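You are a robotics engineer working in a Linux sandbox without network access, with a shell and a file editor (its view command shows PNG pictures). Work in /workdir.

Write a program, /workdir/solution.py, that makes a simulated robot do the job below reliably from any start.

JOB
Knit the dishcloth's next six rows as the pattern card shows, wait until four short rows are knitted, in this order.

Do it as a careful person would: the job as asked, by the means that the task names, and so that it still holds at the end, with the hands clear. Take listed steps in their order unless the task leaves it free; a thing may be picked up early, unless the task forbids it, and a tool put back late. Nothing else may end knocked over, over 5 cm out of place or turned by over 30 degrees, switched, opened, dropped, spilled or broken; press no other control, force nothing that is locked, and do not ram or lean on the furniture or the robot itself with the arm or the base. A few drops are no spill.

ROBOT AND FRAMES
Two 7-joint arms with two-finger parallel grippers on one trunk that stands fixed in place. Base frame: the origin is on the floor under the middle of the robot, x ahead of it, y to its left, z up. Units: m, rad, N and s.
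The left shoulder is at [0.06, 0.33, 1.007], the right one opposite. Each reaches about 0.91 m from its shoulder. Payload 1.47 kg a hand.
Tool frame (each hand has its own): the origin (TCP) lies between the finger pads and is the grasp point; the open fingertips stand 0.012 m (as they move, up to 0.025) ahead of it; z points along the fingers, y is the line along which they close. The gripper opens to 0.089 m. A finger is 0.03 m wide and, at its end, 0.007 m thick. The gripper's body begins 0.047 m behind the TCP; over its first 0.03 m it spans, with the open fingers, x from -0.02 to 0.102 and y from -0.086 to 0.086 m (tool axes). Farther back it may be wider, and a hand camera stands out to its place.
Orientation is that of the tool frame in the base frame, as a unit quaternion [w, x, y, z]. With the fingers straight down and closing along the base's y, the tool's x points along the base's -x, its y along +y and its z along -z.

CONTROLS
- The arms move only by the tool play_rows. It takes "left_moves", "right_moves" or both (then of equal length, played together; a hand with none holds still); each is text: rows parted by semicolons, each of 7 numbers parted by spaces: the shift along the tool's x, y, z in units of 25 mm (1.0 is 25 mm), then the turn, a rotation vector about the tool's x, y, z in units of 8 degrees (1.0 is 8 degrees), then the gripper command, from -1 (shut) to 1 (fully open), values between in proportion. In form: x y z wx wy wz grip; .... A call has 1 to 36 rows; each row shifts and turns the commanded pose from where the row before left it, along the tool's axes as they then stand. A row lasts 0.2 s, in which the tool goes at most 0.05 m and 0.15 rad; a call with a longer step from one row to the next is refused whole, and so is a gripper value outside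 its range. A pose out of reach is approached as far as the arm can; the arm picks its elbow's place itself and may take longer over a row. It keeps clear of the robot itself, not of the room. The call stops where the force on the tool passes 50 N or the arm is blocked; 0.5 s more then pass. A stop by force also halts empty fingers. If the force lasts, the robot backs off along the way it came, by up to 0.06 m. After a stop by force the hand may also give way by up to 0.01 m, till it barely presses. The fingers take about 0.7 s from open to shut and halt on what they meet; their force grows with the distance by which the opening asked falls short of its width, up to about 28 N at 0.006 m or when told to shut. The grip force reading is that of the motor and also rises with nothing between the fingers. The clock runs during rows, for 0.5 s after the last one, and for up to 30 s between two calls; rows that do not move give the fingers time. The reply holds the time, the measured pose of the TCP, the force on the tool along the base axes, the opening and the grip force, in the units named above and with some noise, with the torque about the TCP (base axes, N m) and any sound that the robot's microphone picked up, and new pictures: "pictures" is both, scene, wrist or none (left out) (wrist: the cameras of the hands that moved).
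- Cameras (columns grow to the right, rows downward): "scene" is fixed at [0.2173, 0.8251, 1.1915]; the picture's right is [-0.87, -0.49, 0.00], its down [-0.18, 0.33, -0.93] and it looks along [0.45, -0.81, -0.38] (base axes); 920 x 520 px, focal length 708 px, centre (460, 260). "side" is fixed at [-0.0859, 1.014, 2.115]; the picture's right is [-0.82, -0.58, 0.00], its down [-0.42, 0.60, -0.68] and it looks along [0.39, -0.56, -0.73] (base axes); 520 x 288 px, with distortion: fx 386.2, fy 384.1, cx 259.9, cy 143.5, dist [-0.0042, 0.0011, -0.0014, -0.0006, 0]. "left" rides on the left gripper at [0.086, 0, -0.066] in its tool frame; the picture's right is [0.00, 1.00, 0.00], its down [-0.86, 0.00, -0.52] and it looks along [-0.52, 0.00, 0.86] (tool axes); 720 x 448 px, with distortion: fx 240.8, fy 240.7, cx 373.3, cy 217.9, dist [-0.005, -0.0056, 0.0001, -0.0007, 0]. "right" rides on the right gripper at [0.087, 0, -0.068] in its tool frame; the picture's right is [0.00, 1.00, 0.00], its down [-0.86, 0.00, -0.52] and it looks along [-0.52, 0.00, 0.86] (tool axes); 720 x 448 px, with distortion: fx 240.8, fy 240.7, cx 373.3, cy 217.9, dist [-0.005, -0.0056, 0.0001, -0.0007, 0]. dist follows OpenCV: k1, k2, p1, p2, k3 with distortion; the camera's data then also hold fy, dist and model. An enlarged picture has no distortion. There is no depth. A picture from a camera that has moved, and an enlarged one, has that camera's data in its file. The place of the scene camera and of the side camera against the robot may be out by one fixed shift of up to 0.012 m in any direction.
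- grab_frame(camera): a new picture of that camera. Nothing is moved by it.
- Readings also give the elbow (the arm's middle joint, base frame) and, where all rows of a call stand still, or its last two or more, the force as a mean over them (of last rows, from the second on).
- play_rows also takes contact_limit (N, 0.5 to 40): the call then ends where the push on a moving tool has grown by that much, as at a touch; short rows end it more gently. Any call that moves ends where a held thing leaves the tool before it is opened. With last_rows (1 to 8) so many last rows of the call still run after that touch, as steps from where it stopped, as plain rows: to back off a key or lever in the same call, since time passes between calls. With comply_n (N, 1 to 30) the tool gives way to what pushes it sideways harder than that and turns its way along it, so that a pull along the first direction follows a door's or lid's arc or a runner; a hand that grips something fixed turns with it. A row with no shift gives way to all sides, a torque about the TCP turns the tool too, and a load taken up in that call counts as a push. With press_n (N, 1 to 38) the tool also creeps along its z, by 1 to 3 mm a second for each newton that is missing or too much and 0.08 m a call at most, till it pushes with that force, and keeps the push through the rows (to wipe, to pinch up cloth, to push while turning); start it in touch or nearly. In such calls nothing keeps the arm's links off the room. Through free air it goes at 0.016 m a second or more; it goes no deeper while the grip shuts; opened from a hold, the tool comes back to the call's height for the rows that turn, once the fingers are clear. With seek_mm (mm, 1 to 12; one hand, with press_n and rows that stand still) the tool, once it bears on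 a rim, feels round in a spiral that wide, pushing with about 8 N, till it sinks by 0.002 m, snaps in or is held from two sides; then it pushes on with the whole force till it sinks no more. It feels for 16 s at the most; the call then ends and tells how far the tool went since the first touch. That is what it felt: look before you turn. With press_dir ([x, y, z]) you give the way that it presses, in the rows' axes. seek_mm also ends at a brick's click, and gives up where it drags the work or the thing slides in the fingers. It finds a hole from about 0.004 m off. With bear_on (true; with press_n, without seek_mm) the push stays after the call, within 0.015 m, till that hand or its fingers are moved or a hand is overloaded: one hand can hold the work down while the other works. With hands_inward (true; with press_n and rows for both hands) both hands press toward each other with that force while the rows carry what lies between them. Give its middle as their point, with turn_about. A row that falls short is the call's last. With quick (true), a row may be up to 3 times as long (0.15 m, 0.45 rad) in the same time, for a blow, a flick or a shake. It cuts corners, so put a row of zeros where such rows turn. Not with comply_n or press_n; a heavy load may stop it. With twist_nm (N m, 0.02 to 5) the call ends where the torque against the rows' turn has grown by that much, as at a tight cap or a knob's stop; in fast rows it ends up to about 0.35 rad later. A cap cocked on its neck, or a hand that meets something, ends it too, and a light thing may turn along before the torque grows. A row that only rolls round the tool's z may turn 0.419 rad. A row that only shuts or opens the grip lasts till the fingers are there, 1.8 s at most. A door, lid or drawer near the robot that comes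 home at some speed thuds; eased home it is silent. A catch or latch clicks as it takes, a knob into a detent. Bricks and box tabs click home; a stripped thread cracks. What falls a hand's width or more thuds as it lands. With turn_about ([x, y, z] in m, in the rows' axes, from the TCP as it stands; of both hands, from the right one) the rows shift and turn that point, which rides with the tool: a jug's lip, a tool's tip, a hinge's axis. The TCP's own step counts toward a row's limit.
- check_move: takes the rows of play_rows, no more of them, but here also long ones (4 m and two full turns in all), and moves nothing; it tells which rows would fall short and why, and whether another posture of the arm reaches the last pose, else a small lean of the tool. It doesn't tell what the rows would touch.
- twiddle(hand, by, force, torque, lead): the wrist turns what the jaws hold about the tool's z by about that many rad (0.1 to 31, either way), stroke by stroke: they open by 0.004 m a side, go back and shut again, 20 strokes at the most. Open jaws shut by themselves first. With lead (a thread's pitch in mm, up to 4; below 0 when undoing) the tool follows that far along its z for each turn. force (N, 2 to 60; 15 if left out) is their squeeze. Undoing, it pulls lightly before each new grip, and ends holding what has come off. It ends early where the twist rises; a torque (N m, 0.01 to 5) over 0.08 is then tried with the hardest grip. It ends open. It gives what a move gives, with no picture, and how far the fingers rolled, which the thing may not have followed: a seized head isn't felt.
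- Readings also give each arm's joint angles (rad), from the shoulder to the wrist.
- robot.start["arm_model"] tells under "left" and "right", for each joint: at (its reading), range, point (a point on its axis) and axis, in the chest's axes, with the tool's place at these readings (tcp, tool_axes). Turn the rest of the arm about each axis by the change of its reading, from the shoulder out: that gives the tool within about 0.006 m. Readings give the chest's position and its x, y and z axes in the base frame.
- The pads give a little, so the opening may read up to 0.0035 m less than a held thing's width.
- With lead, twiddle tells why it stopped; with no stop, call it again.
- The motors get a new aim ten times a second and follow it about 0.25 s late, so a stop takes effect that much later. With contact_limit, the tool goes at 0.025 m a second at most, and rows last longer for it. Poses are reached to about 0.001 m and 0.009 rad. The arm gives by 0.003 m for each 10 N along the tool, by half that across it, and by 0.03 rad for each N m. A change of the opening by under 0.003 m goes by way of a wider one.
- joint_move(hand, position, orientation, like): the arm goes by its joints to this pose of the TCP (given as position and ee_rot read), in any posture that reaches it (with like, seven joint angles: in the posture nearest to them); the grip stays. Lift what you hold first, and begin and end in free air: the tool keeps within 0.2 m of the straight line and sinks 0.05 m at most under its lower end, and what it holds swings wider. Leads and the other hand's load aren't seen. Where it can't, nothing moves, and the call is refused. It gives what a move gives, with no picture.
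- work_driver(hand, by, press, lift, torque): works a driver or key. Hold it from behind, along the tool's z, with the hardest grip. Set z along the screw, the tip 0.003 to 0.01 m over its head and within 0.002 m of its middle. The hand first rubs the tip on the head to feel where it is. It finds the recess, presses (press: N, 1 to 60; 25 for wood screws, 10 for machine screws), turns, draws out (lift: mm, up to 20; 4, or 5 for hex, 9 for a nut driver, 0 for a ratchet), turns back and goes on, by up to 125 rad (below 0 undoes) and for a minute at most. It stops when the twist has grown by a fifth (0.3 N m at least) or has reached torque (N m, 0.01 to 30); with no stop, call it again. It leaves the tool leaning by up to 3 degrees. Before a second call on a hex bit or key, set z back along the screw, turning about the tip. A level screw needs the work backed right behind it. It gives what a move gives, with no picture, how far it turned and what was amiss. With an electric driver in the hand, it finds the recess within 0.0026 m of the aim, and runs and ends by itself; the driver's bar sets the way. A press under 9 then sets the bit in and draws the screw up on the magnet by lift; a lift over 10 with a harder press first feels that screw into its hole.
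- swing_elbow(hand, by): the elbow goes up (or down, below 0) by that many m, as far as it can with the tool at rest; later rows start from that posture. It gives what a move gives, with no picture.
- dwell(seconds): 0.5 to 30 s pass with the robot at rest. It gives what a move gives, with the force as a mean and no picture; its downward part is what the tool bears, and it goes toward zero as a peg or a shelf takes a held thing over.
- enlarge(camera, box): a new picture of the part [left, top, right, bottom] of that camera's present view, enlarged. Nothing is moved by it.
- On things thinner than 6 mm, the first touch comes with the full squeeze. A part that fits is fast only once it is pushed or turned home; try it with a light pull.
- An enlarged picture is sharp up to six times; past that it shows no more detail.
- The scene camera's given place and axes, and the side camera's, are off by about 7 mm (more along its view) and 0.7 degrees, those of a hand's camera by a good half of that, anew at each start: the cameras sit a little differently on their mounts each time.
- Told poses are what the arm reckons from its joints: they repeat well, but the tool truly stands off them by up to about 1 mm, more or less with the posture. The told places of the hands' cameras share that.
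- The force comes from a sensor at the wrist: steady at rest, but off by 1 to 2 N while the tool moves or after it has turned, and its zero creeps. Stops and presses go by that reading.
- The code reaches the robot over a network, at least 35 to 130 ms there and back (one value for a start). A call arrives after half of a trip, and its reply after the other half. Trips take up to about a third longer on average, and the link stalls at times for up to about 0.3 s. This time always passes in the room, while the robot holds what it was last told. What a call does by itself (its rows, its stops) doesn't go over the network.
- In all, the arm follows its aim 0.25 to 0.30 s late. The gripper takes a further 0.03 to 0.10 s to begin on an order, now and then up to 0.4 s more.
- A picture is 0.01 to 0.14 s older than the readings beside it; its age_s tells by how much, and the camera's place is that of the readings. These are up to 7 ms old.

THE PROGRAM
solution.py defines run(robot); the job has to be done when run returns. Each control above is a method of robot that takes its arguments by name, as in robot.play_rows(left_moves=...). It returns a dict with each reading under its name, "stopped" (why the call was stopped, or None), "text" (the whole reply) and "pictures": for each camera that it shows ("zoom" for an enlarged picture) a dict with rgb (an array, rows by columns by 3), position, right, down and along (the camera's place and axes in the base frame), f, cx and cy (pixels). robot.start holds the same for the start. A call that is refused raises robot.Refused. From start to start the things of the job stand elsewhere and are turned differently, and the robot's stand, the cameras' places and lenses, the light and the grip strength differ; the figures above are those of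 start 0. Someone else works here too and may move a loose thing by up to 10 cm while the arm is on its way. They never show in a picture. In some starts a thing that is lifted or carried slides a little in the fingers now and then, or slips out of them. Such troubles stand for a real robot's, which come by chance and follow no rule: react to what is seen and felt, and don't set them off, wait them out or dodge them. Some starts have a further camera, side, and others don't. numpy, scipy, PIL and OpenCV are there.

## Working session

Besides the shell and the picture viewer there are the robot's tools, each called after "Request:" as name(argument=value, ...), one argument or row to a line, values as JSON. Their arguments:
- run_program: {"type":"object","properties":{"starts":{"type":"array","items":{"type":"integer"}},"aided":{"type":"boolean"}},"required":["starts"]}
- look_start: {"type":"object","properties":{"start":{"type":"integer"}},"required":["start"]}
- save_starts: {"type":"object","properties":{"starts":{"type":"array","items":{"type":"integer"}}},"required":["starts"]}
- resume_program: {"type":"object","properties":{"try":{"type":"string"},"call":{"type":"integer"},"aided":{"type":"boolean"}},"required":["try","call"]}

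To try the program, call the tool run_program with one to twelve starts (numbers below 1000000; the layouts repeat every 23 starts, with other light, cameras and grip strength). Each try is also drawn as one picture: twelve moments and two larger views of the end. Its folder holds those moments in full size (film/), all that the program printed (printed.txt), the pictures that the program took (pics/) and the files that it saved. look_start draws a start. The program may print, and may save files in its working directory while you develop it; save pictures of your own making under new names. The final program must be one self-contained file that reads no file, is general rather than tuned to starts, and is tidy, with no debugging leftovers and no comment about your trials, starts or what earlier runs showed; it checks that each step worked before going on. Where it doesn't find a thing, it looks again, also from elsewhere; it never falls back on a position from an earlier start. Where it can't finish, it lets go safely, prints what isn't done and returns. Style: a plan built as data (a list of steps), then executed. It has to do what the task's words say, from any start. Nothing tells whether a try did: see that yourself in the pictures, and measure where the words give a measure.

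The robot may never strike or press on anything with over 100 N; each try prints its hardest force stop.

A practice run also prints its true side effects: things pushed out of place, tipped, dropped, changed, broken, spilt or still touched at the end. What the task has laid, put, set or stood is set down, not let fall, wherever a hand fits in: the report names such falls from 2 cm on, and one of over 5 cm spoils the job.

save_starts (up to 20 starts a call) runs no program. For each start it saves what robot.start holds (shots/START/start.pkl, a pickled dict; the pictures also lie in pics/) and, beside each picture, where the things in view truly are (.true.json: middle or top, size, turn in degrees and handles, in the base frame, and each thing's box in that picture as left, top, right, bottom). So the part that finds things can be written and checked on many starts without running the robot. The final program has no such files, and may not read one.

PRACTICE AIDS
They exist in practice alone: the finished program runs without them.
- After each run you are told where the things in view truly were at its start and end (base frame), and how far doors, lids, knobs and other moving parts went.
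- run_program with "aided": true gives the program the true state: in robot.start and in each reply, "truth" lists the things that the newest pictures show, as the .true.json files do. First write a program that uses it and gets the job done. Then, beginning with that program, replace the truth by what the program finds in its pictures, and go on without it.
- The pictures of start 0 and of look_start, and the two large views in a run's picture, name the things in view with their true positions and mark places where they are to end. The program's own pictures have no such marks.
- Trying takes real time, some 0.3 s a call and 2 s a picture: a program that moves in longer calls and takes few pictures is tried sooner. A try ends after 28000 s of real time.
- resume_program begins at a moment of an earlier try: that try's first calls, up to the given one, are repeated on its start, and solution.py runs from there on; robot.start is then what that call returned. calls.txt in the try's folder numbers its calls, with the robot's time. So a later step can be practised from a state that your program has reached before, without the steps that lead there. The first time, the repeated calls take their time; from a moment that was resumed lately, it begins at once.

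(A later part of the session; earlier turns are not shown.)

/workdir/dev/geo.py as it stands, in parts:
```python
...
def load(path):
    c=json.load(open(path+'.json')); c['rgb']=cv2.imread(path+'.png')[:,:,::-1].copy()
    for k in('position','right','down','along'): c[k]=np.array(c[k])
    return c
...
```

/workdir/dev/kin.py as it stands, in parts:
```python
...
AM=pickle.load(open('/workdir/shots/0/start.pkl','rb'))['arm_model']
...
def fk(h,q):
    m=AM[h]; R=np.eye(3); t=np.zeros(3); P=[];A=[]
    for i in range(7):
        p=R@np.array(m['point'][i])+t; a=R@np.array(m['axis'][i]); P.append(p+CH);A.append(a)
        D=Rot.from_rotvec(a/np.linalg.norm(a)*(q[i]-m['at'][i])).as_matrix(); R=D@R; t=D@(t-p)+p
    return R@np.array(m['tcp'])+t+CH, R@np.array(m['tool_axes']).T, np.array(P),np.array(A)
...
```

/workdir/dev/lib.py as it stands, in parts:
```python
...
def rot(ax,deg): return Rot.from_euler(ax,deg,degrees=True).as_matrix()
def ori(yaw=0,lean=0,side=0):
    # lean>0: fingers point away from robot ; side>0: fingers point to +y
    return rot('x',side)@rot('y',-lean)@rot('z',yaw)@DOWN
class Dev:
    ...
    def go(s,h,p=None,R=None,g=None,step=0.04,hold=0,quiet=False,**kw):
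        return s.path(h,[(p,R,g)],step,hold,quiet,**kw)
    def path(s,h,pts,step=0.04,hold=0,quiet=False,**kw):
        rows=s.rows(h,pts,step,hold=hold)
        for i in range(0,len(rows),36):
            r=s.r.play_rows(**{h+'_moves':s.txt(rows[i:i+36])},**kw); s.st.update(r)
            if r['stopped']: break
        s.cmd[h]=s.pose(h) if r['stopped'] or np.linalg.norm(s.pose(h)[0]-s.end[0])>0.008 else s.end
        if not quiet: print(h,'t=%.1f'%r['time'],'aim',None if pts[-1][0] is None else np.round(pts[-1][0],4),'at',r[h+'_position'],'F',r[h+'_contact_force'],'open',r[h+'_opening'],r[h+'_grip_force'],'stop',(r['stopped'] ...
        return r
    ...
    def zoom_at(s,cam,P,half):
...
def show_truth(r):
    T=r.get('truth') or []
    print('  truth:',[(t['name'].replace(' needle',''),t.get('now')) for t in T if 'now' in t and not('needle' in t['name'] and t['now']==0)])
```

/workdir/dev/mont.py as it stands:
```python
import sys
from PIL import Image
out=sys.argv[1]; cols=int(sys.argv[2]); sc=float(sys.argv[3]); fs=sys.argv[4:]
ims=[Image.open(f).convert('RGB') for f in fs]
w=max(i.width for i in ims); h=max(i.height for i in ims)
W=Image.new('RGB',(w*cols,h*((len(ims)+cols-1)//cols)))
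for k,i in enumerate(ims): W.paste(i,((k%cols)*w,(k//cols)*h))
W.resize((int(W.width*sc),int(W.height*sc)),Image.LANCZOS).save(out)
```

View /workdir/pics/a.png

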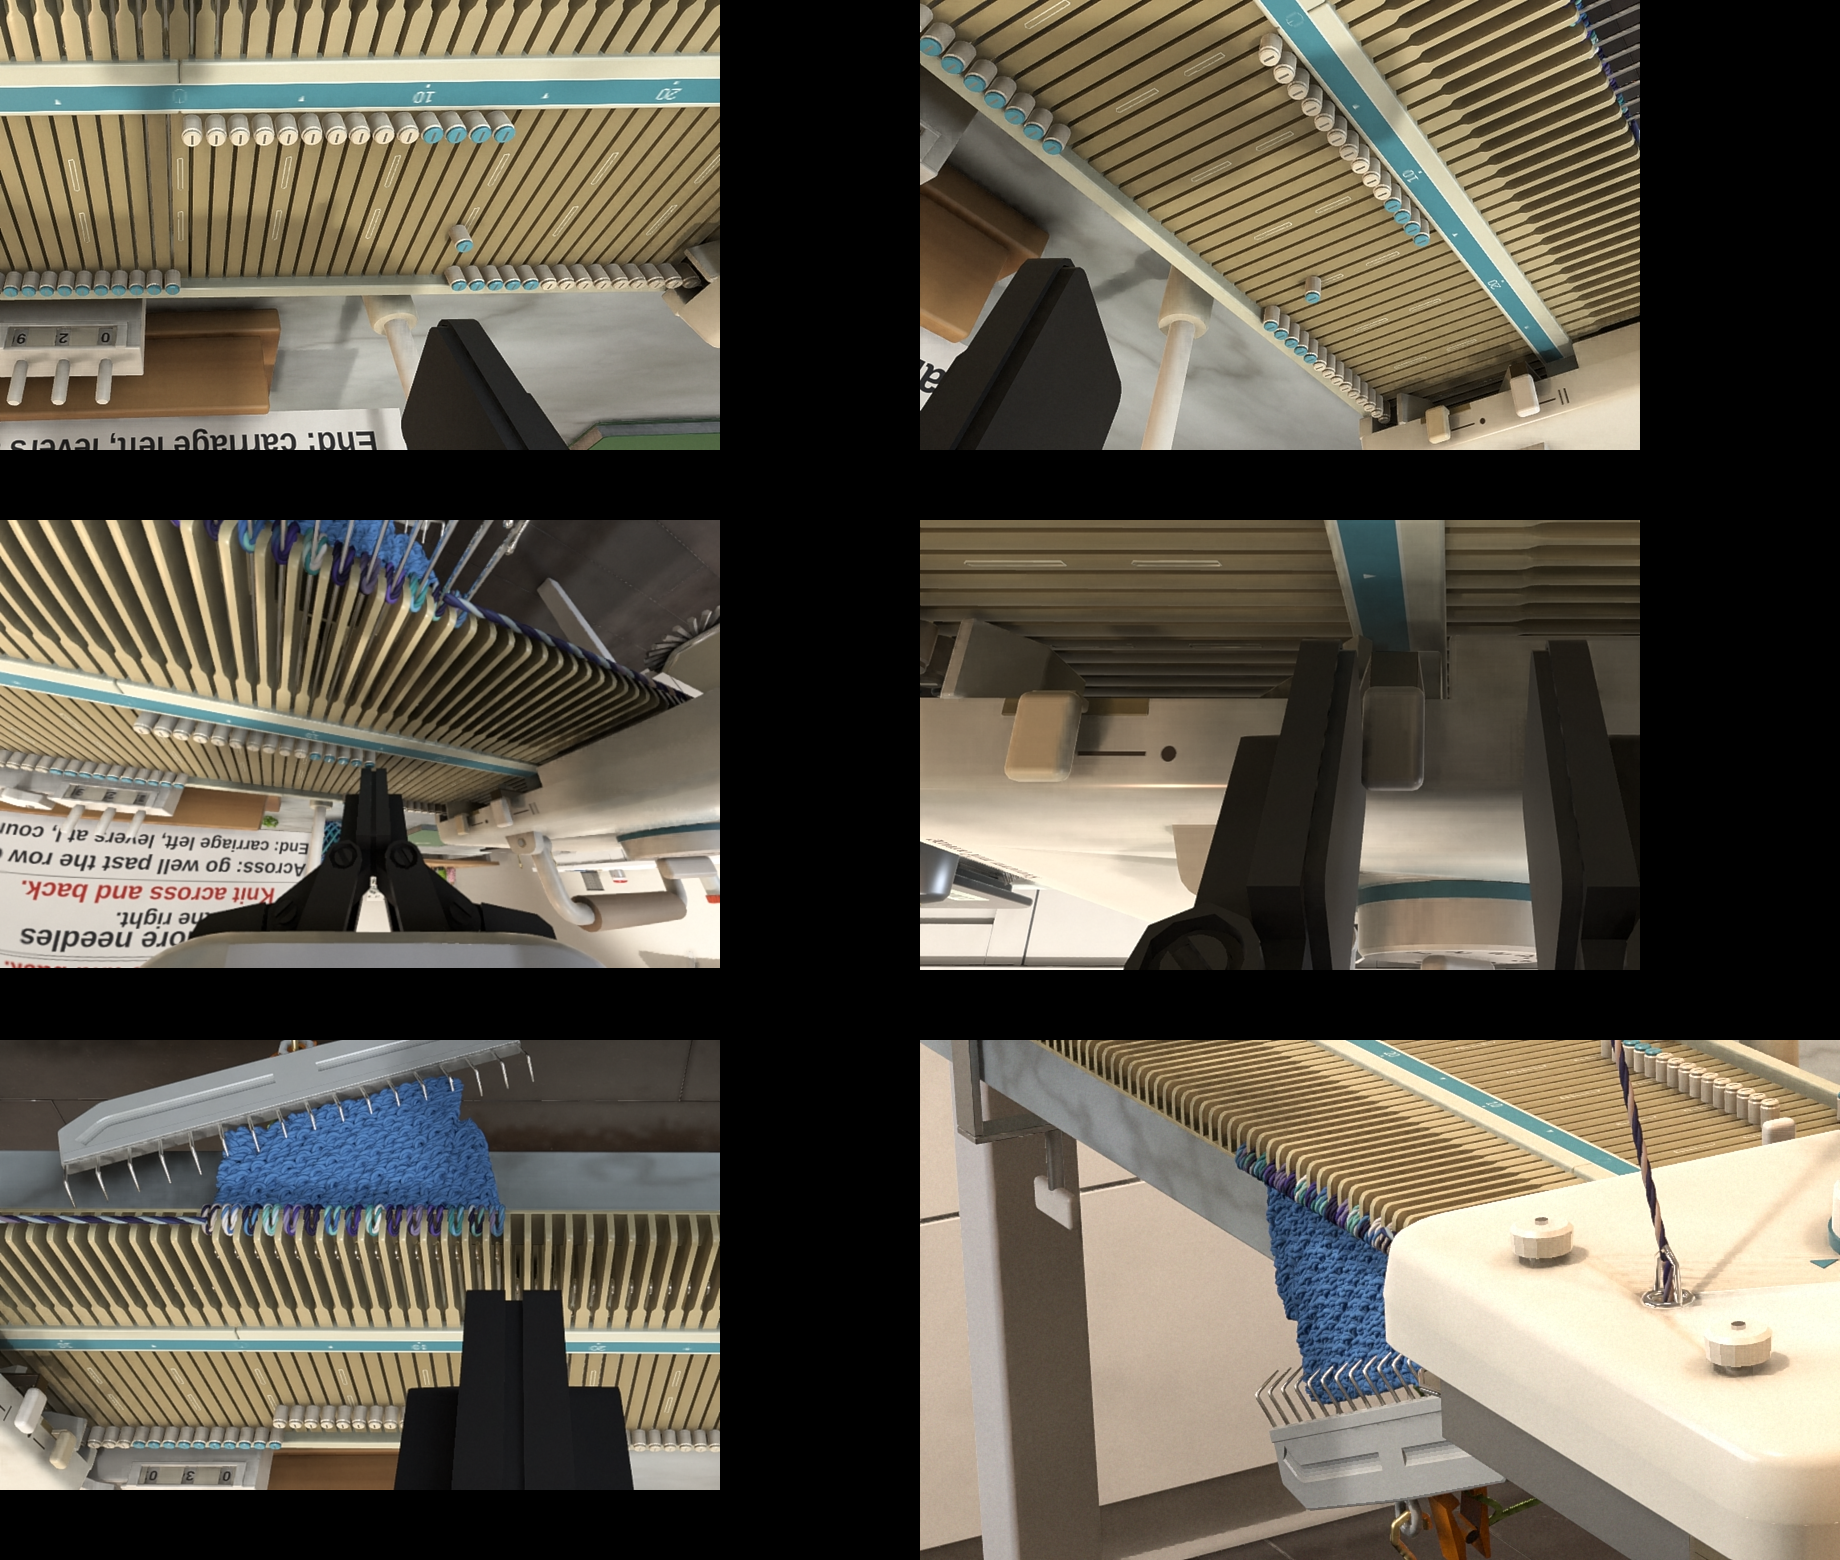

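```bash
cd /workdir && tail -5 runs/009_start3/calls.txt | cut -c1-150; cat > dev/e8.py <<'EOF'
def run(robot):
    d=Dev(robot)
    M=np.array([0.625,-0.05,0])
    LOW=np.array([0.015,0,0.025]); UP=np.array([-0.015,0,0.025])
    def at(p,R,c=LOW): return M+p-R@c
    def look():
        r=d.go('left',M+[-0.17,0.14,0.92],ori(0,20),quiet=True,pictures='wrist'); show_truth(r)
        d.zoom_at('left',M+[-0.03,0.05,0.79],0.12)
    def back():
        h='right'; d.go('left',M+[-0.22,0.45,0.97],ori(0,10),quiet=True)
        R=ori(-20,20,20); C=np.array([0,0.0065,0.025])
        r=d.path(h,[(at([-0.2,-0.3,0.88],R,C),R,-1),(at([-0.085,-0.3,0.86],R,C),R,None),(at([-0.085,-0.285,0.820],R,C),R,None)]); print(r['right_joint angles'])
        r=d.go(h,at([-0.085,0.276-0.092,0.820],R,C),R,step=0.014,contact_limit=35,pictures='wrist'); print(r['right_joint angles']); show_truth(r)
        d.path(h,[(at([-0.085,0.17,0.86],R,C),R,None),(M+[-0.2,0.1,0.92],R,None),(M+[-0.22,-0.3,0.98],ori(),None)],quiet=True)
    def across():
        h='left'
        R=ori(20,20,-20); C=np.array([0,-0.0065,0.025])
        r=d.path(h,[(M+[-0.2,0.1,0.92],ori(0,10),-1),(at([-0.2,0.39,0.88],R,C),R,None),(at([-0.085,0.39,0.86],R,C),R,None),(at([-0.085,0.385,0.820],R,C),R,None)]); print(r['left_joint angles'])
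        r=d.go(h,at([-0.085,-0.18+0.092,0.820],R,C),R,step=0.014,contact_limit=35,pictures='wrist'); show_truth(r)
        d.path(h,[(at([-0.085,-0.07,0.86],R,C),R,None),(M+[-0.2,0.1,0.92],ori(0,20),None)],quiet=True)
    def needles(n):
        h='left'; R=ori(0,28); y=(n-.5)*.0065+.0012-.0065
        d.path(h,[(M+[-0.2,0.03,0.92],ori(0,20),-1),(at([-0.08,0.03,0.85],R),R,None),(at([0.0525,y,0.825],R),R,None)],hold=2)
        r=d.go(h,at([0.0525,y,0.798],R),R,step=0.002,contact_limit=3,pictures='wrist')
        r=d.go(h,at([0.001,y,0.798],R),R,step=0.002,contact_limit=6,pictures='wrist'); show_truth(r)
        d.path(h,[(at([0.008,y,0.80],R),R,None),(at([0.008,y,0.84],R),R,None)],quiet=True)
    back(); look()
    h='left'; R=rot('z',90)@ori(0,30); yw=0.276-0.092
    d.path(h,[(M+[-0.2,0.04,0.92],ori(0,10),None),(M+[-0.1,0.05,0.90],ori(45,10),-0.5),(at([-0.014,yw-0.04,0.84],R,UP),R,None)],hold=2,pictures='wrist')
    r=d.go(h,at([-0.014,yw-0.005,0.822],R,UP),R,step=0.003,contact_limit=3)
    r=d.go(h,at([0.008,yw-0.005,0.822],R,UP),R,step=0.001,contact_limit=8,pictures='wrist'); show_truth(r)
    d.path(h,[(at([-0.001,yw-0.005,0.822],R,UP),R,None),(at([-0.001,yw-0.04,0.85],R,UP),R,None),(M+[-0.1,0.05,0.90],ori(45,10),-1)],quiet=True)
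    for n in (2,4):
        needles(n); across(); look(); back(); look()
    d.zoom_at('scene',M+[-0.07,0.04,0.75],0.13)
EOF
cat dev/lib.py dev/e8.py > solution.py
```

```text
21 57.1 s play_rows
22 60.1 s play_rows
23 62.1 s play_rows
24 62.2 s enlarge
25 62.2 s enlarge
```

Request:
resume_program(
  try="009_start3",
  call=29,
  aided=true,
)

```text
refused: call: 1 to 25 in that try
```

Request:
resume_program(
  try="009_start3",
  call=23,
  aided=true,
)

```text
start 3: the program ran to its end; ended at 254 s after 41 calls; force stops 0; side effects: none; picture: runs/011_start3/film.png
truly, at the start (base frame, m): knitting machine middle [0.625, -0.05, 0.736], turned -90.0 degrees; stitch dial middle [0.601, 0.226, 0.834], turned to 120.0 degrees (shut 0.0, open 240.0); carriage handle middle [0.637, 0.226, 0.861], turned to 0.0 degrees (shut 0.0, open 80.0); carriage middle [0.594, 0.226, 0.813], slid to -0.276 (shut -0.44, open 0.44); twenty-fourth right needle middle [0.656, -0.203, 0.795], slid to 0.0 (shut 0.0, open 0.07); twenty-fifth right needle middle [0.656, -0.209, 0.795], slid to 0.0 (shut 0.0, open 0.07); twenty-third right needle middle [0.656, -0.196, 0.795], slid to 0.0 (shut 0.0, open 0.07); twenty-sixth right needle middle [0.656, -0.216, 0.795], slid to 0.0 (shut 0.0, open 0.07); twenty-second right needle middle [0.656, -0.19, 0.795], slid to 0.0 (shut 0.0, open 0.07); twenty-seventh right needle middle [0.656, -0.222, 0.795], slid to 0.0 (shut 0.0, open 0.07); twenty-first right needle middle [0.656, -0.183, 0.795], slid to 0.0 (shut 0.0, open 0.07); twenty-eighth right needle middle [0.656, -0.229, 0.795], slid to 0.0 (shut 0.0, open 0.07); twentieth right needle middle [0.656, -0.177, 0.795], slid to 0.0 (shut 0.0, open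 0.07); twenty-ninth right needle middle [0.656, -0.235, 0.795], slid to 0.0 (shut 0.0, open 0.07); nineteenth right needle middle [0.656, -0.17, 0.795], slid to 0.0 (shut 0.0, open 0.07); thirtieth right needle middle [0.656, -0.242, 0.795], slid to 0.0 (shut 0.0, open 0.07)
truly, at the end (base frame, m): knitting machine middle [0.625, -0.05, 0.736], turned -90.0 degrees; knitting middle [0.557, -0.002, 0.756], its own corners [[0.558, 0.028, 0.717], [0.558, -0.053, 0.745], [0.558, -0.05, 0.781], [0.558, 0.046, 0.781]], 15% lying open; stitch dial middle [0.601, 0.223, 0.834], turned to 120.0 degrees (shut 0.0, open 240.0); fourth left needle middle [0.587, -0.027, 0.795], slid to 0.0687 (shut 0.0, open 0.07); third left needle middle [0.587, -0.034, 0.795], slid to 0.0688 (shut 0.0, open 0.07); carriage middle [0.594, 0.223, 0.813], slid to -0.2729 (shut -0.44, open 0.44); right hold lever middle [0.637, 0.144, 0.805], slid to 0.0 (shut 0.0, open 0.013); fifteenth left needle middle [0.633, 0.044, 0.795], slid to 0.0221 (shut 0.0, open 0.07); second left needle middle [0.586, -0.04, 0.795], slid to 0.0695 (shut 0.0, open 0.07); fourteenth left needle middle [0.633, 0.038, 0.795], slid to 0.0221 (shut 0.0, open 0.07); thirteenth left needle middle [0.633, 0.031, 0.795], slid to 0.0221 (shut 0.0, open 0.07); first left needle middle [0.586, -0.047, 0.795], slid to 0.0695 (shut 0.0, open 0.07); twelfth left needle middle [0.633, 0.025, 0.795], slid to 0.0221 (shut 0.0, open 0.07); eleventh left needle middle [0.633, 0.018, 0.795], slid to 0.0221 (shut 0.0, open 0.07); tenth left needle middle [0.633, 0.012, 0.795], slid to 0.0221 (shut 0.0, open 0.07); ninth left needle middle [0.633, 0.005, 0.795], slid to 0.0221 (shut 0.0, open 0.07)
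truly, parts that move: stitch dial turns from 0 (shut) to 240 (open) degrees: 120 at the start, 120 to 120 on the way, 120 at the end; carriage handle turns from 0 (shut) to 80 (open) degrees: 0 at the start, 0 to 0 on the way, 0 at the end; carriage slides from -440 (shut) to 440 (open) mm: -276 at the start, -276.8 to 184.7 on the way, -272.9 at the end; twenty-fourth right needle slides from 0 (shut) to 70 (open) mm: 0 at the start, 0 to 0 on the way, 0 at the end; twenty-fifth right needle slides from 0 (shut) to 70 (open) mm: 0 at the start, 0 to 0 on the way, 0 at the end; twenty-third right needle slides from 0 (shut) to 70 (open) mm: 0 at the start, 0 to 0 on the way, 0 at the end; twenty-sixth right needle slides from 0 (shut) to 70 (open) mm: 0 at the start, 0 to 0 on the way, 0 at the end; twenty-second right needle slides from 0 (shut) to 70 (open) mm: 0 at the start, 0 to 0 on the way, 0 at the end
.0 23.0 stop  []
left t=189.3 aim [ 0.679  -0.0326  0.8271] at [0.6807, -0.0328, 0.8261] F [0.2, 0.1, -0.1] open 0.0 22.7 stop  []
left t=195.1 aim [ 0.6275 -0.0326  0.8271] at [0.6303, -0.0332, 0.8259] F [0.2, -0.4, 0.4] open 0.0 22.6 stop  []
  truth: [('fifth left', 0.0221), ('sixth left', 0.0221), ('seventh left', 0.0221), ('eighth left', 0.0221), ('ninth left', 0.0221), ('third left', 0.0688), ('fourth left', 0.0687), ('second left', 0.0695), ('tenth left', 0.0221), ('first left', 0.0695), ('eleventh left', 0.0221)]
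left t=200.5 aim [0.5294 0.3485 0.8393] at [0.5322, 0.349, 0.8364] F [-0.7, -1.9, -1.1] open 0.0 22.9 stop  []
[1.463, -1.593, -1.532, 2.363, -1.52, 1.122, -2.056]
left t=220.2 aim [ 0.5294 -0.1245  0.8393] at [0.5325, -0.1233, 0.8376] F [0.9, 3.1, 1.5] open 0.0 22.8 stop  []
  truth: [('first left latch', 169.6), ('second left latch', 169.6), ('third left latch', 169.6), ('first left', 0.0695), ('second left', 0.0695), ('third left', 0.0688), ('left hold lever', 0.0), ('fourth left', 0.0687), ('carriage', 0.1845), ('stitch dial', 120.0)]
  truth: [('fifteenth left latch', 16.9), ('fourteenth left latch', 16.9), ('thirteenth left latch', 16.9), ('twelfth left latch', 16.9), ('eleventh left latch', 16.9), ('second left latch', 169.6), ('first left latch', 169.6), ('fourth left', 0.0687), ('third left', 0.0688), ('fifteenth left', 0.0221), ('second left', 0.0695), ('fourteenth left', 0.0221), ('thirteenth left', 0.0221), ('twelfth left', 0.0221)]
right t=228.0 aim [ 0.5294 -0.3485  0.8393] at [0.53, -0.3527, 0.8403] F [-0.1, 0.0, -0.1] open 0.0 22.7 stop  []
[1.459, -1.682, -1.492, 2.365, -1.553, 1.218, -2.058]
right t=247.3 aim [0.5294 0.1205 0.8393] at [0.5308, 0.1131, 0.8415] F [-0.9, -2.6, 0.3] open 0.0 23.2 stop  []
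[2.813, -1.536, -1.525, 1.84, -1.869, 1.258, -1.169]
  truth: [('fifteenth left latch', 16.9), ('fourteenth left latch', 16.9), ('thirteenth left latch', 16.9), ('twelfth left latch', 16.9), ('eleventh left latch', 16.9), ('right hold lever', 0.0), ('carriage', -0.2728), ('stitch dial', 120.0), ('fifteenth left', 0.0221)]
  truth: [('fifteenth left latch', 16.9), ('fourteenth left latch', 16.9), ('thirteenth left latch', 16.9), ('twelfth left latch', 16.9), ('eleventh left latch', 16.9), ('fourth left latch', 169.6), ('third left latch', 169.6), ('second left latch', 169.6), ('first left latch', 169.6), ('stitch dial', 120.0), ('fourth left', 0.0687), ('third left', 0.0688), ('carriage', -0.2729), ('right hold lever', 0.0)]
```

```bash
cd /workdir; cut -c1-260 runs/011_start3/printed.txt | head -30; ls runs/011_start3/pics | grep png | tr '\n' ' '; python dev/mont.py pics/a.png 2 1 runs/011_start3/pics/*zoom.png
```

```text
right t=67.3 aim [ 0.5294 -0.3485  0.8393] at [0.5291, -0.3485, 0.839] F [0.0, 1.0, -0.5] open 0.0 22.9 stop  []
[1.475, -0.979, -1.696, 2.409, -1.103, 0.588, -2.203]
right t=86.6 aim [0.5294 0.1205 0.8393] at [0.5301, 0.1168, 0.8395] F [-0.3, -3.1, 0.6] open 0.0 22.6 stop  []
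[2.955, -0.934, -2.019, 1.824, -1.388, 0.688, -1.131]
  truth: [('right hold lever', 0.013), ('carriage', -0.2767), ('stitch dial', 120.0), ('right slip lever', 0.0), ('carriage handle', -0.0), ('eighth left', 0.0221), ('seventh left', 0.0221), ('sixth left', 0.0221), ('orange clip jaw', 16.1)]
  truth: [('right hold lever', 0.013), ('stitch dial', 120.0), ('fifteenth left', 0.0221), ('carriage', -0.2768), ('fourteenth left', 0.0221), ('thirteenth left', 0.0221), ('twelfth left', 0.0221), ('carriage handle', -0.0), ('right slip lever', 0.0), ('orange
left t=97.4 aim [0.611  0.0685 0.8542] at [0.5962, 0.0581, 0.8623] F [-0.1, -4.5, 1.6] open 0.0221 0.0 stop  []
left t=101.8 aim [0.611  0.1035 0.8362] at [0.6113, 0.1036, 0.8365] F [-0.2, -0.3, 0.2] open 0.0221 0.0 stop  []
left t=107.0 aim [0.633  0.1035 0.8362] at [0.6299, 0.1094, 0.8368] F [-0.1, 0.2, -0.3] open 0.0221 0.0 stop  ['heard: click']
  truth: [('right slip lever', 0.0), ('right hold lever', 0.0)]
left t=113.2 aim [ 0.679  -0.0456  0.8541] at [0.6784, -0.0462, 0.8546] F [-0.1, 5.7, -1.2] open 0.0 22.7 stop  []
left t=116.6 aim [ 0.679  -0.0456  0.8271] at [0.6789, -0.046, 0.8273] F [0.0, -0.3, 0.2] open 0.0 22.8 stop  []
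left t=122.4 aim [ 0.6275 -0.0456  0.8271] at [0.6289, -0.0463, 0.8274] F [0.8, -0.1, 0.5] open 0.0 22.1 stop  []
  truth: [('third left', 0.0221), ('fourth left', 0.0221), ('fifth left', 0.0221), ('sixth left', 0.0221), ('seventh left', 0.0221), ('first left', 0.0695), ('second left', 0.0695), ('eighth left', 0.0221), ('ninth left', 0.0221)]
left t=127.8 aim [0.5294 0.3485 0.8393] at [0.5308, 0.3472, 0.8384] F [-0.3, -2.3, -0.8] open 0.0 22.5 stop  []
[1.463, -1.609, -1.522, 2.372, -1.531, 1.141, -2.051]
left t=147.4 aim [ 0.5294 -0.1245  0.8393] at [0.5312, -0.1238, 0.8384] F [0.9, 3.0, 1.7] open 0.0 22.3 stop  []
  truth: [('first left', 0.0695), ('second left', 0.0695), ('left hold lever', 0.0), ('carriage', 0.1845), ('stitch dial', 120.0), ('left slip lever', 0.0)]
  truth: [('fifteenth left latch', 16.9), ('fourteenth left latch', 16.9), ('thirteenth left latch', 16.9), ('twelfth left latch', 16.9), ('eleventh left latch', 16.9), ('tenth left latch', 16.9), ('fifteenth left', 0.0221), ('second left', 0.0695), ('fourteen
right t=155.4 aim [ 0.5294 -0.3485  0.8393] at [0.5296, -0.3508, 0.8397] F [0.1, -0.5, 0.1] open 0.0 22.8 stop  []
[1.452, -1.487, -1.55, 2.368, -1.454, 1.042, -2.065]
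right t=174.7 aim [0.5294 0.1205 0.8393] at [0.5306, 0.1143, 0.8404] F [-0.9, -2.9, -0.8] open 0.0 22.5 stop  ['heard: click']
[2.82, -1.393, -1.625, 1.831, -1.77, 1.129, -1.134]
  truth: [('fifteenth left latch', 16.9), ('fourteenth left latch', 16.9), ('thirteenth left latch', 16.9), ('twelfth left latch', 16.9), ('eleventh left latch', 16.9), ('right hold lever', 0.0), ('carriage', -0.2744), ('stitch dial', 120.0), ('fifteenth left'
  truth: [('fifteenth left latch', 16.9), ('fourteenth left latch', 16.9), ('thirteenth left latch', 16.9), ('twelfth left latch', 16.9), ('eleventh left latch', 16.9), ('second left latch', 169.6), ('first left latch', 169.6), ('stitch dial', 120.0), ('carria
left t=185.9 aim [ 0.679  -0.0326  0.8541] at [0.6806, -0.0333, 0.854] F [0.3, 2.0, 0.6] open 0.0 23.0 stop  []
left t=189.3 aim [ 0.679  -0.0326  0.8271] at [0.6807, -0.0328, 0.8261] F [0.2, 0.1, -0.1] open 0.0 22.7 stop  []
left t=195.1 aim [ 0.6275 -0.0326  0.8271] at [0.6303, -0.0332, 0.8259] F [0.2, -0.4, 0.4] open 0.0 22.6 stop  []
  truth: [('fifth left', 0.0221), ('sixth left', 0.0221), ('seventh left', 0.0221), ('eighth left', 0.0221), ('ninth left', 0.0221), ('third left', 0.0688), ('fourth left', 0.0687), ('second left', 0.0695), ('tenth left', 0.0221), ('first left', 0.0695), ('ele
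left t=200.5 aim [0.5294 0.3485 0.8393] at [0.5322, 0.349, 0.8364] F [-0.7, -1.9, -1.1] open 0.0 22.9 stop  []
033_left.png 033_scene.png 037_right.png 040_left.png 042_zoom.png 043_left.png 046_left.png 050_left.png 052_left.png 056_left.png 059_left.png 060_zoom.png 064_right.png 067_left.png 068_zoom.png 071_left.png 072_left.png 076_left.png 079_left.png 080_zoom.png 083_right.png 086_left.png 087_zoom.png 088_zoom.png 
```

View /workdir/pics/a.png

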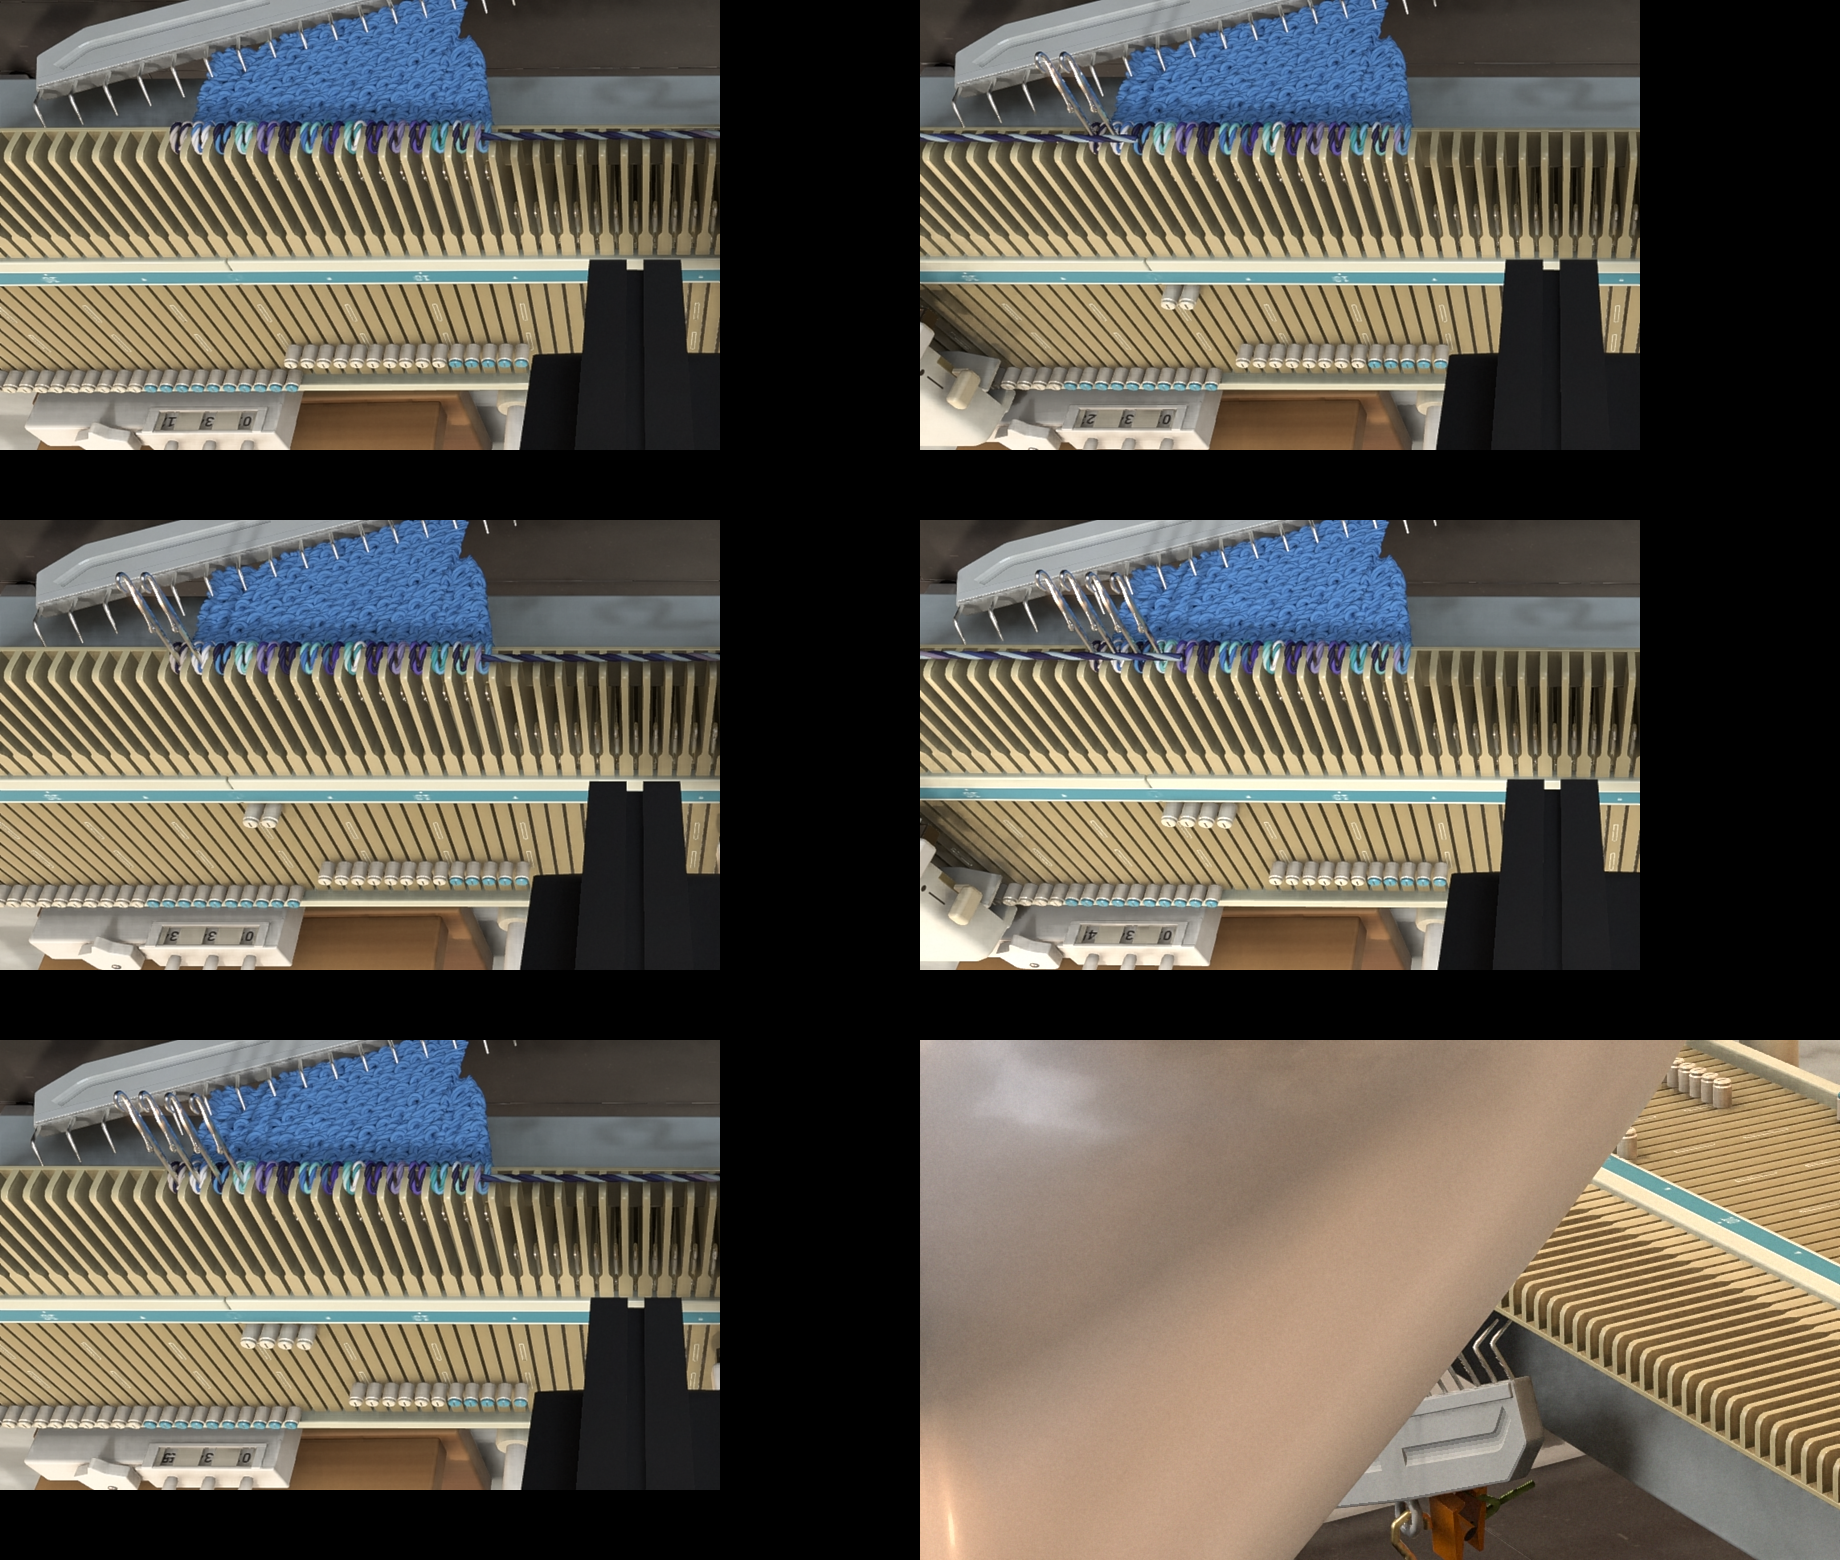

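```bash
cd /workdir && python -c "
from PIL import Image
ims=[Image.open(f'runs/011_start3/pics/{i:03d}_zoom.png').crop((20,380,310,450)).rotate(180).resize((1160,280),Image.LANCZOS) for i in (68,80,87)]
W=Image.new('RGB',(1160,840))
for k,i in enumerate(ims): W.paste(i,(0,280*k))
W.save('pics/b.png')"
```

```text
(no output)
```

View /workdir/pics/b.png

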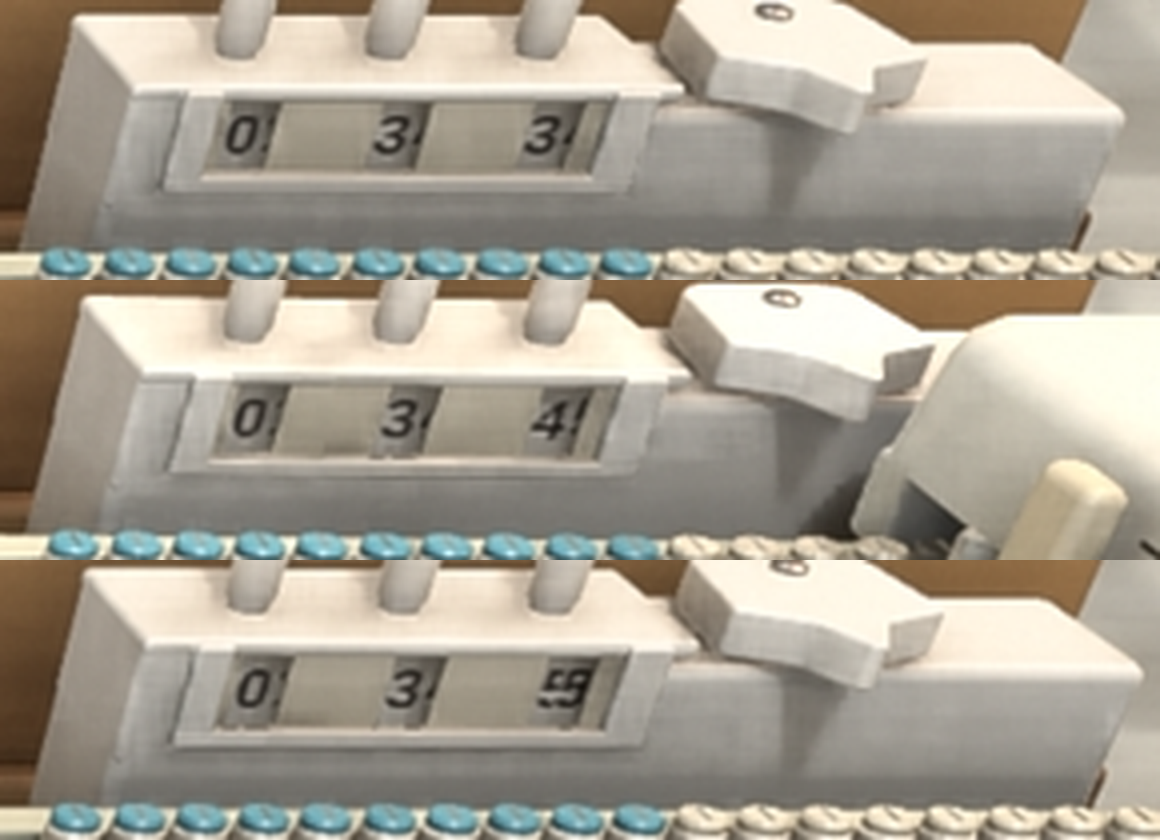

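View /workdir/runs/011_start3/film.png

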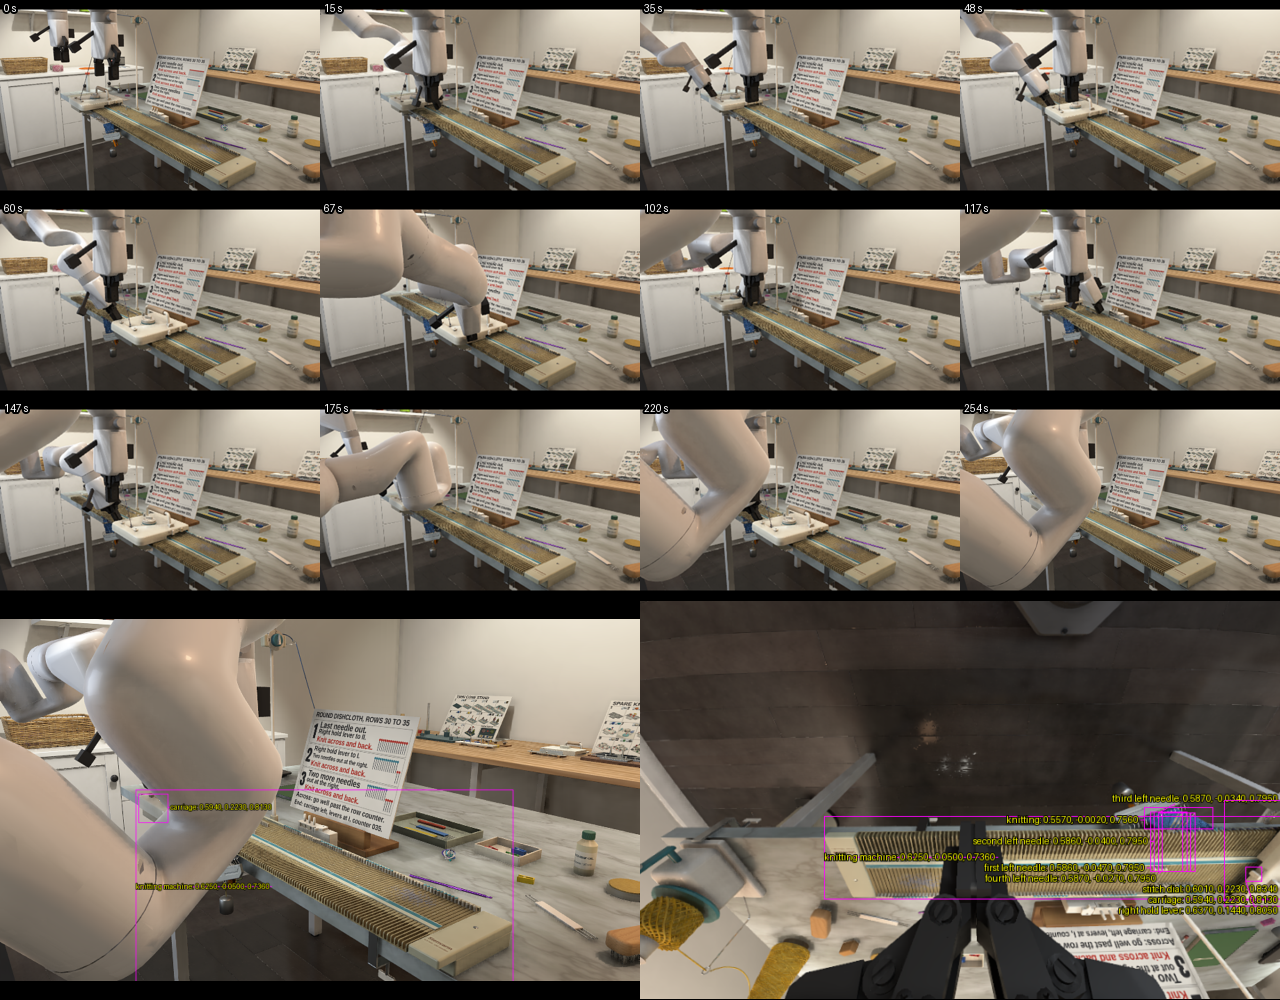

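```bash
cd /workdir && python -c "
import sys; sys.path.insert(0,'dev')
from kin import *
np.set_printoptions(precision=3,suppress=True)
for h in AM:
    print(h,AM[h]['range'] if isinstance(AM[h],dict) else AM[h])
for h in ('left','right'):
    x,Q,P,A=fk(h,[0]*7); print(h,x,'\n',np.c_[P,A])
for s in range(12):
    st=pickle.load(open(f'shots/{s}/start.pkl','rb')); print(s,st['left_position'],st['right_position'],st['left_ee_rot'],st['chest position'],list(st['pictures']))
"
```

```text
left [[-3.05433, 3.05433], [-2.02458, 2.05949], [-3.05433, 3.05433], [-0.05236, 3.15905], [-3.05433, 3.05433], [-1.65806, 3.10669], [-3.05433, 3.05433]]
right [[-3.05433, 3.05433], [-2.02458, 2.05949], [-3.05433, 3.05433], [-0.05236, 3.15905], [-3.05433, 3.05433], [-1.65806, 3.10669], [-3.05433, 3.05433]]
left [-0.041  0.33   1.889] 
 [[ 0.06   0.33   1.007  0.     0.    -1.   ]
 [ 0.06   0.33   1.007 -0.     1.     0.   ]
 [ 0.06   0.33   1.3    0.     0.    -1.   ]
 [ 0.113  0.33   1.3   -0.     1.     0.   ]
 [ 0.035  0.33   1.642  0.     0.    -1.   ]
 [ 0.035  0.33   1.642 -0.     1.     0.   ]
 [-0.041  0.33   1.739  0.     0.    -1.   ]]
right [-0.041 -0.33   1.889] 
 [[ 0.06  -0.33   1.007  0.     0.     1.   ]
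 [ 0.06  -0.33   1.007  0.     1.     0.   ]
 [ 0.06  -0.33   1.3    0.     0.     1.   ]
 [ 0.112 -0.33   1.3   -0.     1.     0.   ]
 [ 0.035 -0.33   1.643  0.    -0.     1.   ]
 [ 0.035 -0.33   1.643 -0.     1.     0.   ]
 [-0.041 -0.33   1.74   0.    -0.     1.   ]]
0 [0.4586, 0.1999, 1.0842] [0.4838, -0.3096, 1.0063] [0.0, 0.001, 1.0, 0.0] [0.0002, 0.0003, 1.007] ['scene', 'right', 'left', 'side']
1 [0.4758, 0.2023, 0.9987] [0.4916, -0.2357, 0.9903] [0.002, -0.001, 1.0, -0.001] [-0.0002, -0.0001, 1.0071] ['scene', 'right', 'left', 'side']
2 [0.3831, 0.2601, 1.0851] [0.4849, -0.0782, 1.0465] [0.0, 0.0, 1.0, 0.0] [-0.0, 0.0001, 1.0071] ['scene', 'right', 'left', 'side']
3 [0.4355, 0.1547, 1.0294] [0.4612, -0.2055, 1.0056] [-0.001, 0.0, 1.0, 0.0] [0.0, -0.0001, 1.007] ['scene', 'right', 'left', 'side']
4 [0.3818, 0.0845, 1.069] [0.4348, -0.3123, 1.039] [-0.001, 0.0, 1.0, -0.001] [-0.0001, -0.0, 1.007] ['scene', 'right', 'left', 'side']
5 [0.4149, 0.205, 1.0339] [0.4319, -0.1663, 1.066] [0.0, 0.0, 1.0, 0.0] [-0.0, -0.0001, 1.0072] ['scene', 'right', 'left', 'side']
6 [0.5686, 0.2079, 0.9875] [0.4741, -0.2007, 0.9975] [0.001, 0.0, 1.0, 0.0] [0.0, -0.0, 1.0071] ['scene', 'right', 'left', 'side']
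7 [0.4242, 0.1842, 1.0479] [0.4726, -0.1377, 1.0134] [0.0, 0.001, 1.0, 0.001] [0.0002, -0.0, 1.007] ['scene', 'right', 'left', 'side']
8 [0.3714, 0.1251, 1.07] [0.4455, -0.2526, 1.0657] [0.0, 0.0, 1.0, 0.0] [-0.0001, 0.0, 1.0069] ['scene', 'right', 'left', 'side']
9 [0.4401, 0.1434, 0.9942] [0.4244, -0.1846, 1.0073] [-0.001, 0.0, 1.0, 0.0] [0.0001, -0.0002, 1.0071] ['scene', 'right', 'left', 'side']
10 [0.4394, 0.232, 1.0144] [0.4414, -0.138, 1.0208] [0.0, 0.0, 1.0, 0.001] [0.0001, -0.0, 1.0071] ['scene', 'right', 'left', 'side']
11 [0.4297, 0.1722, 1.0653] [0.3925, -0.2465, 1.0515] [0.0, 0.0, 1.0, 0.0] [0.0001, -0.0, 1.007] ['scene', 'right', 'left', 'side']
```

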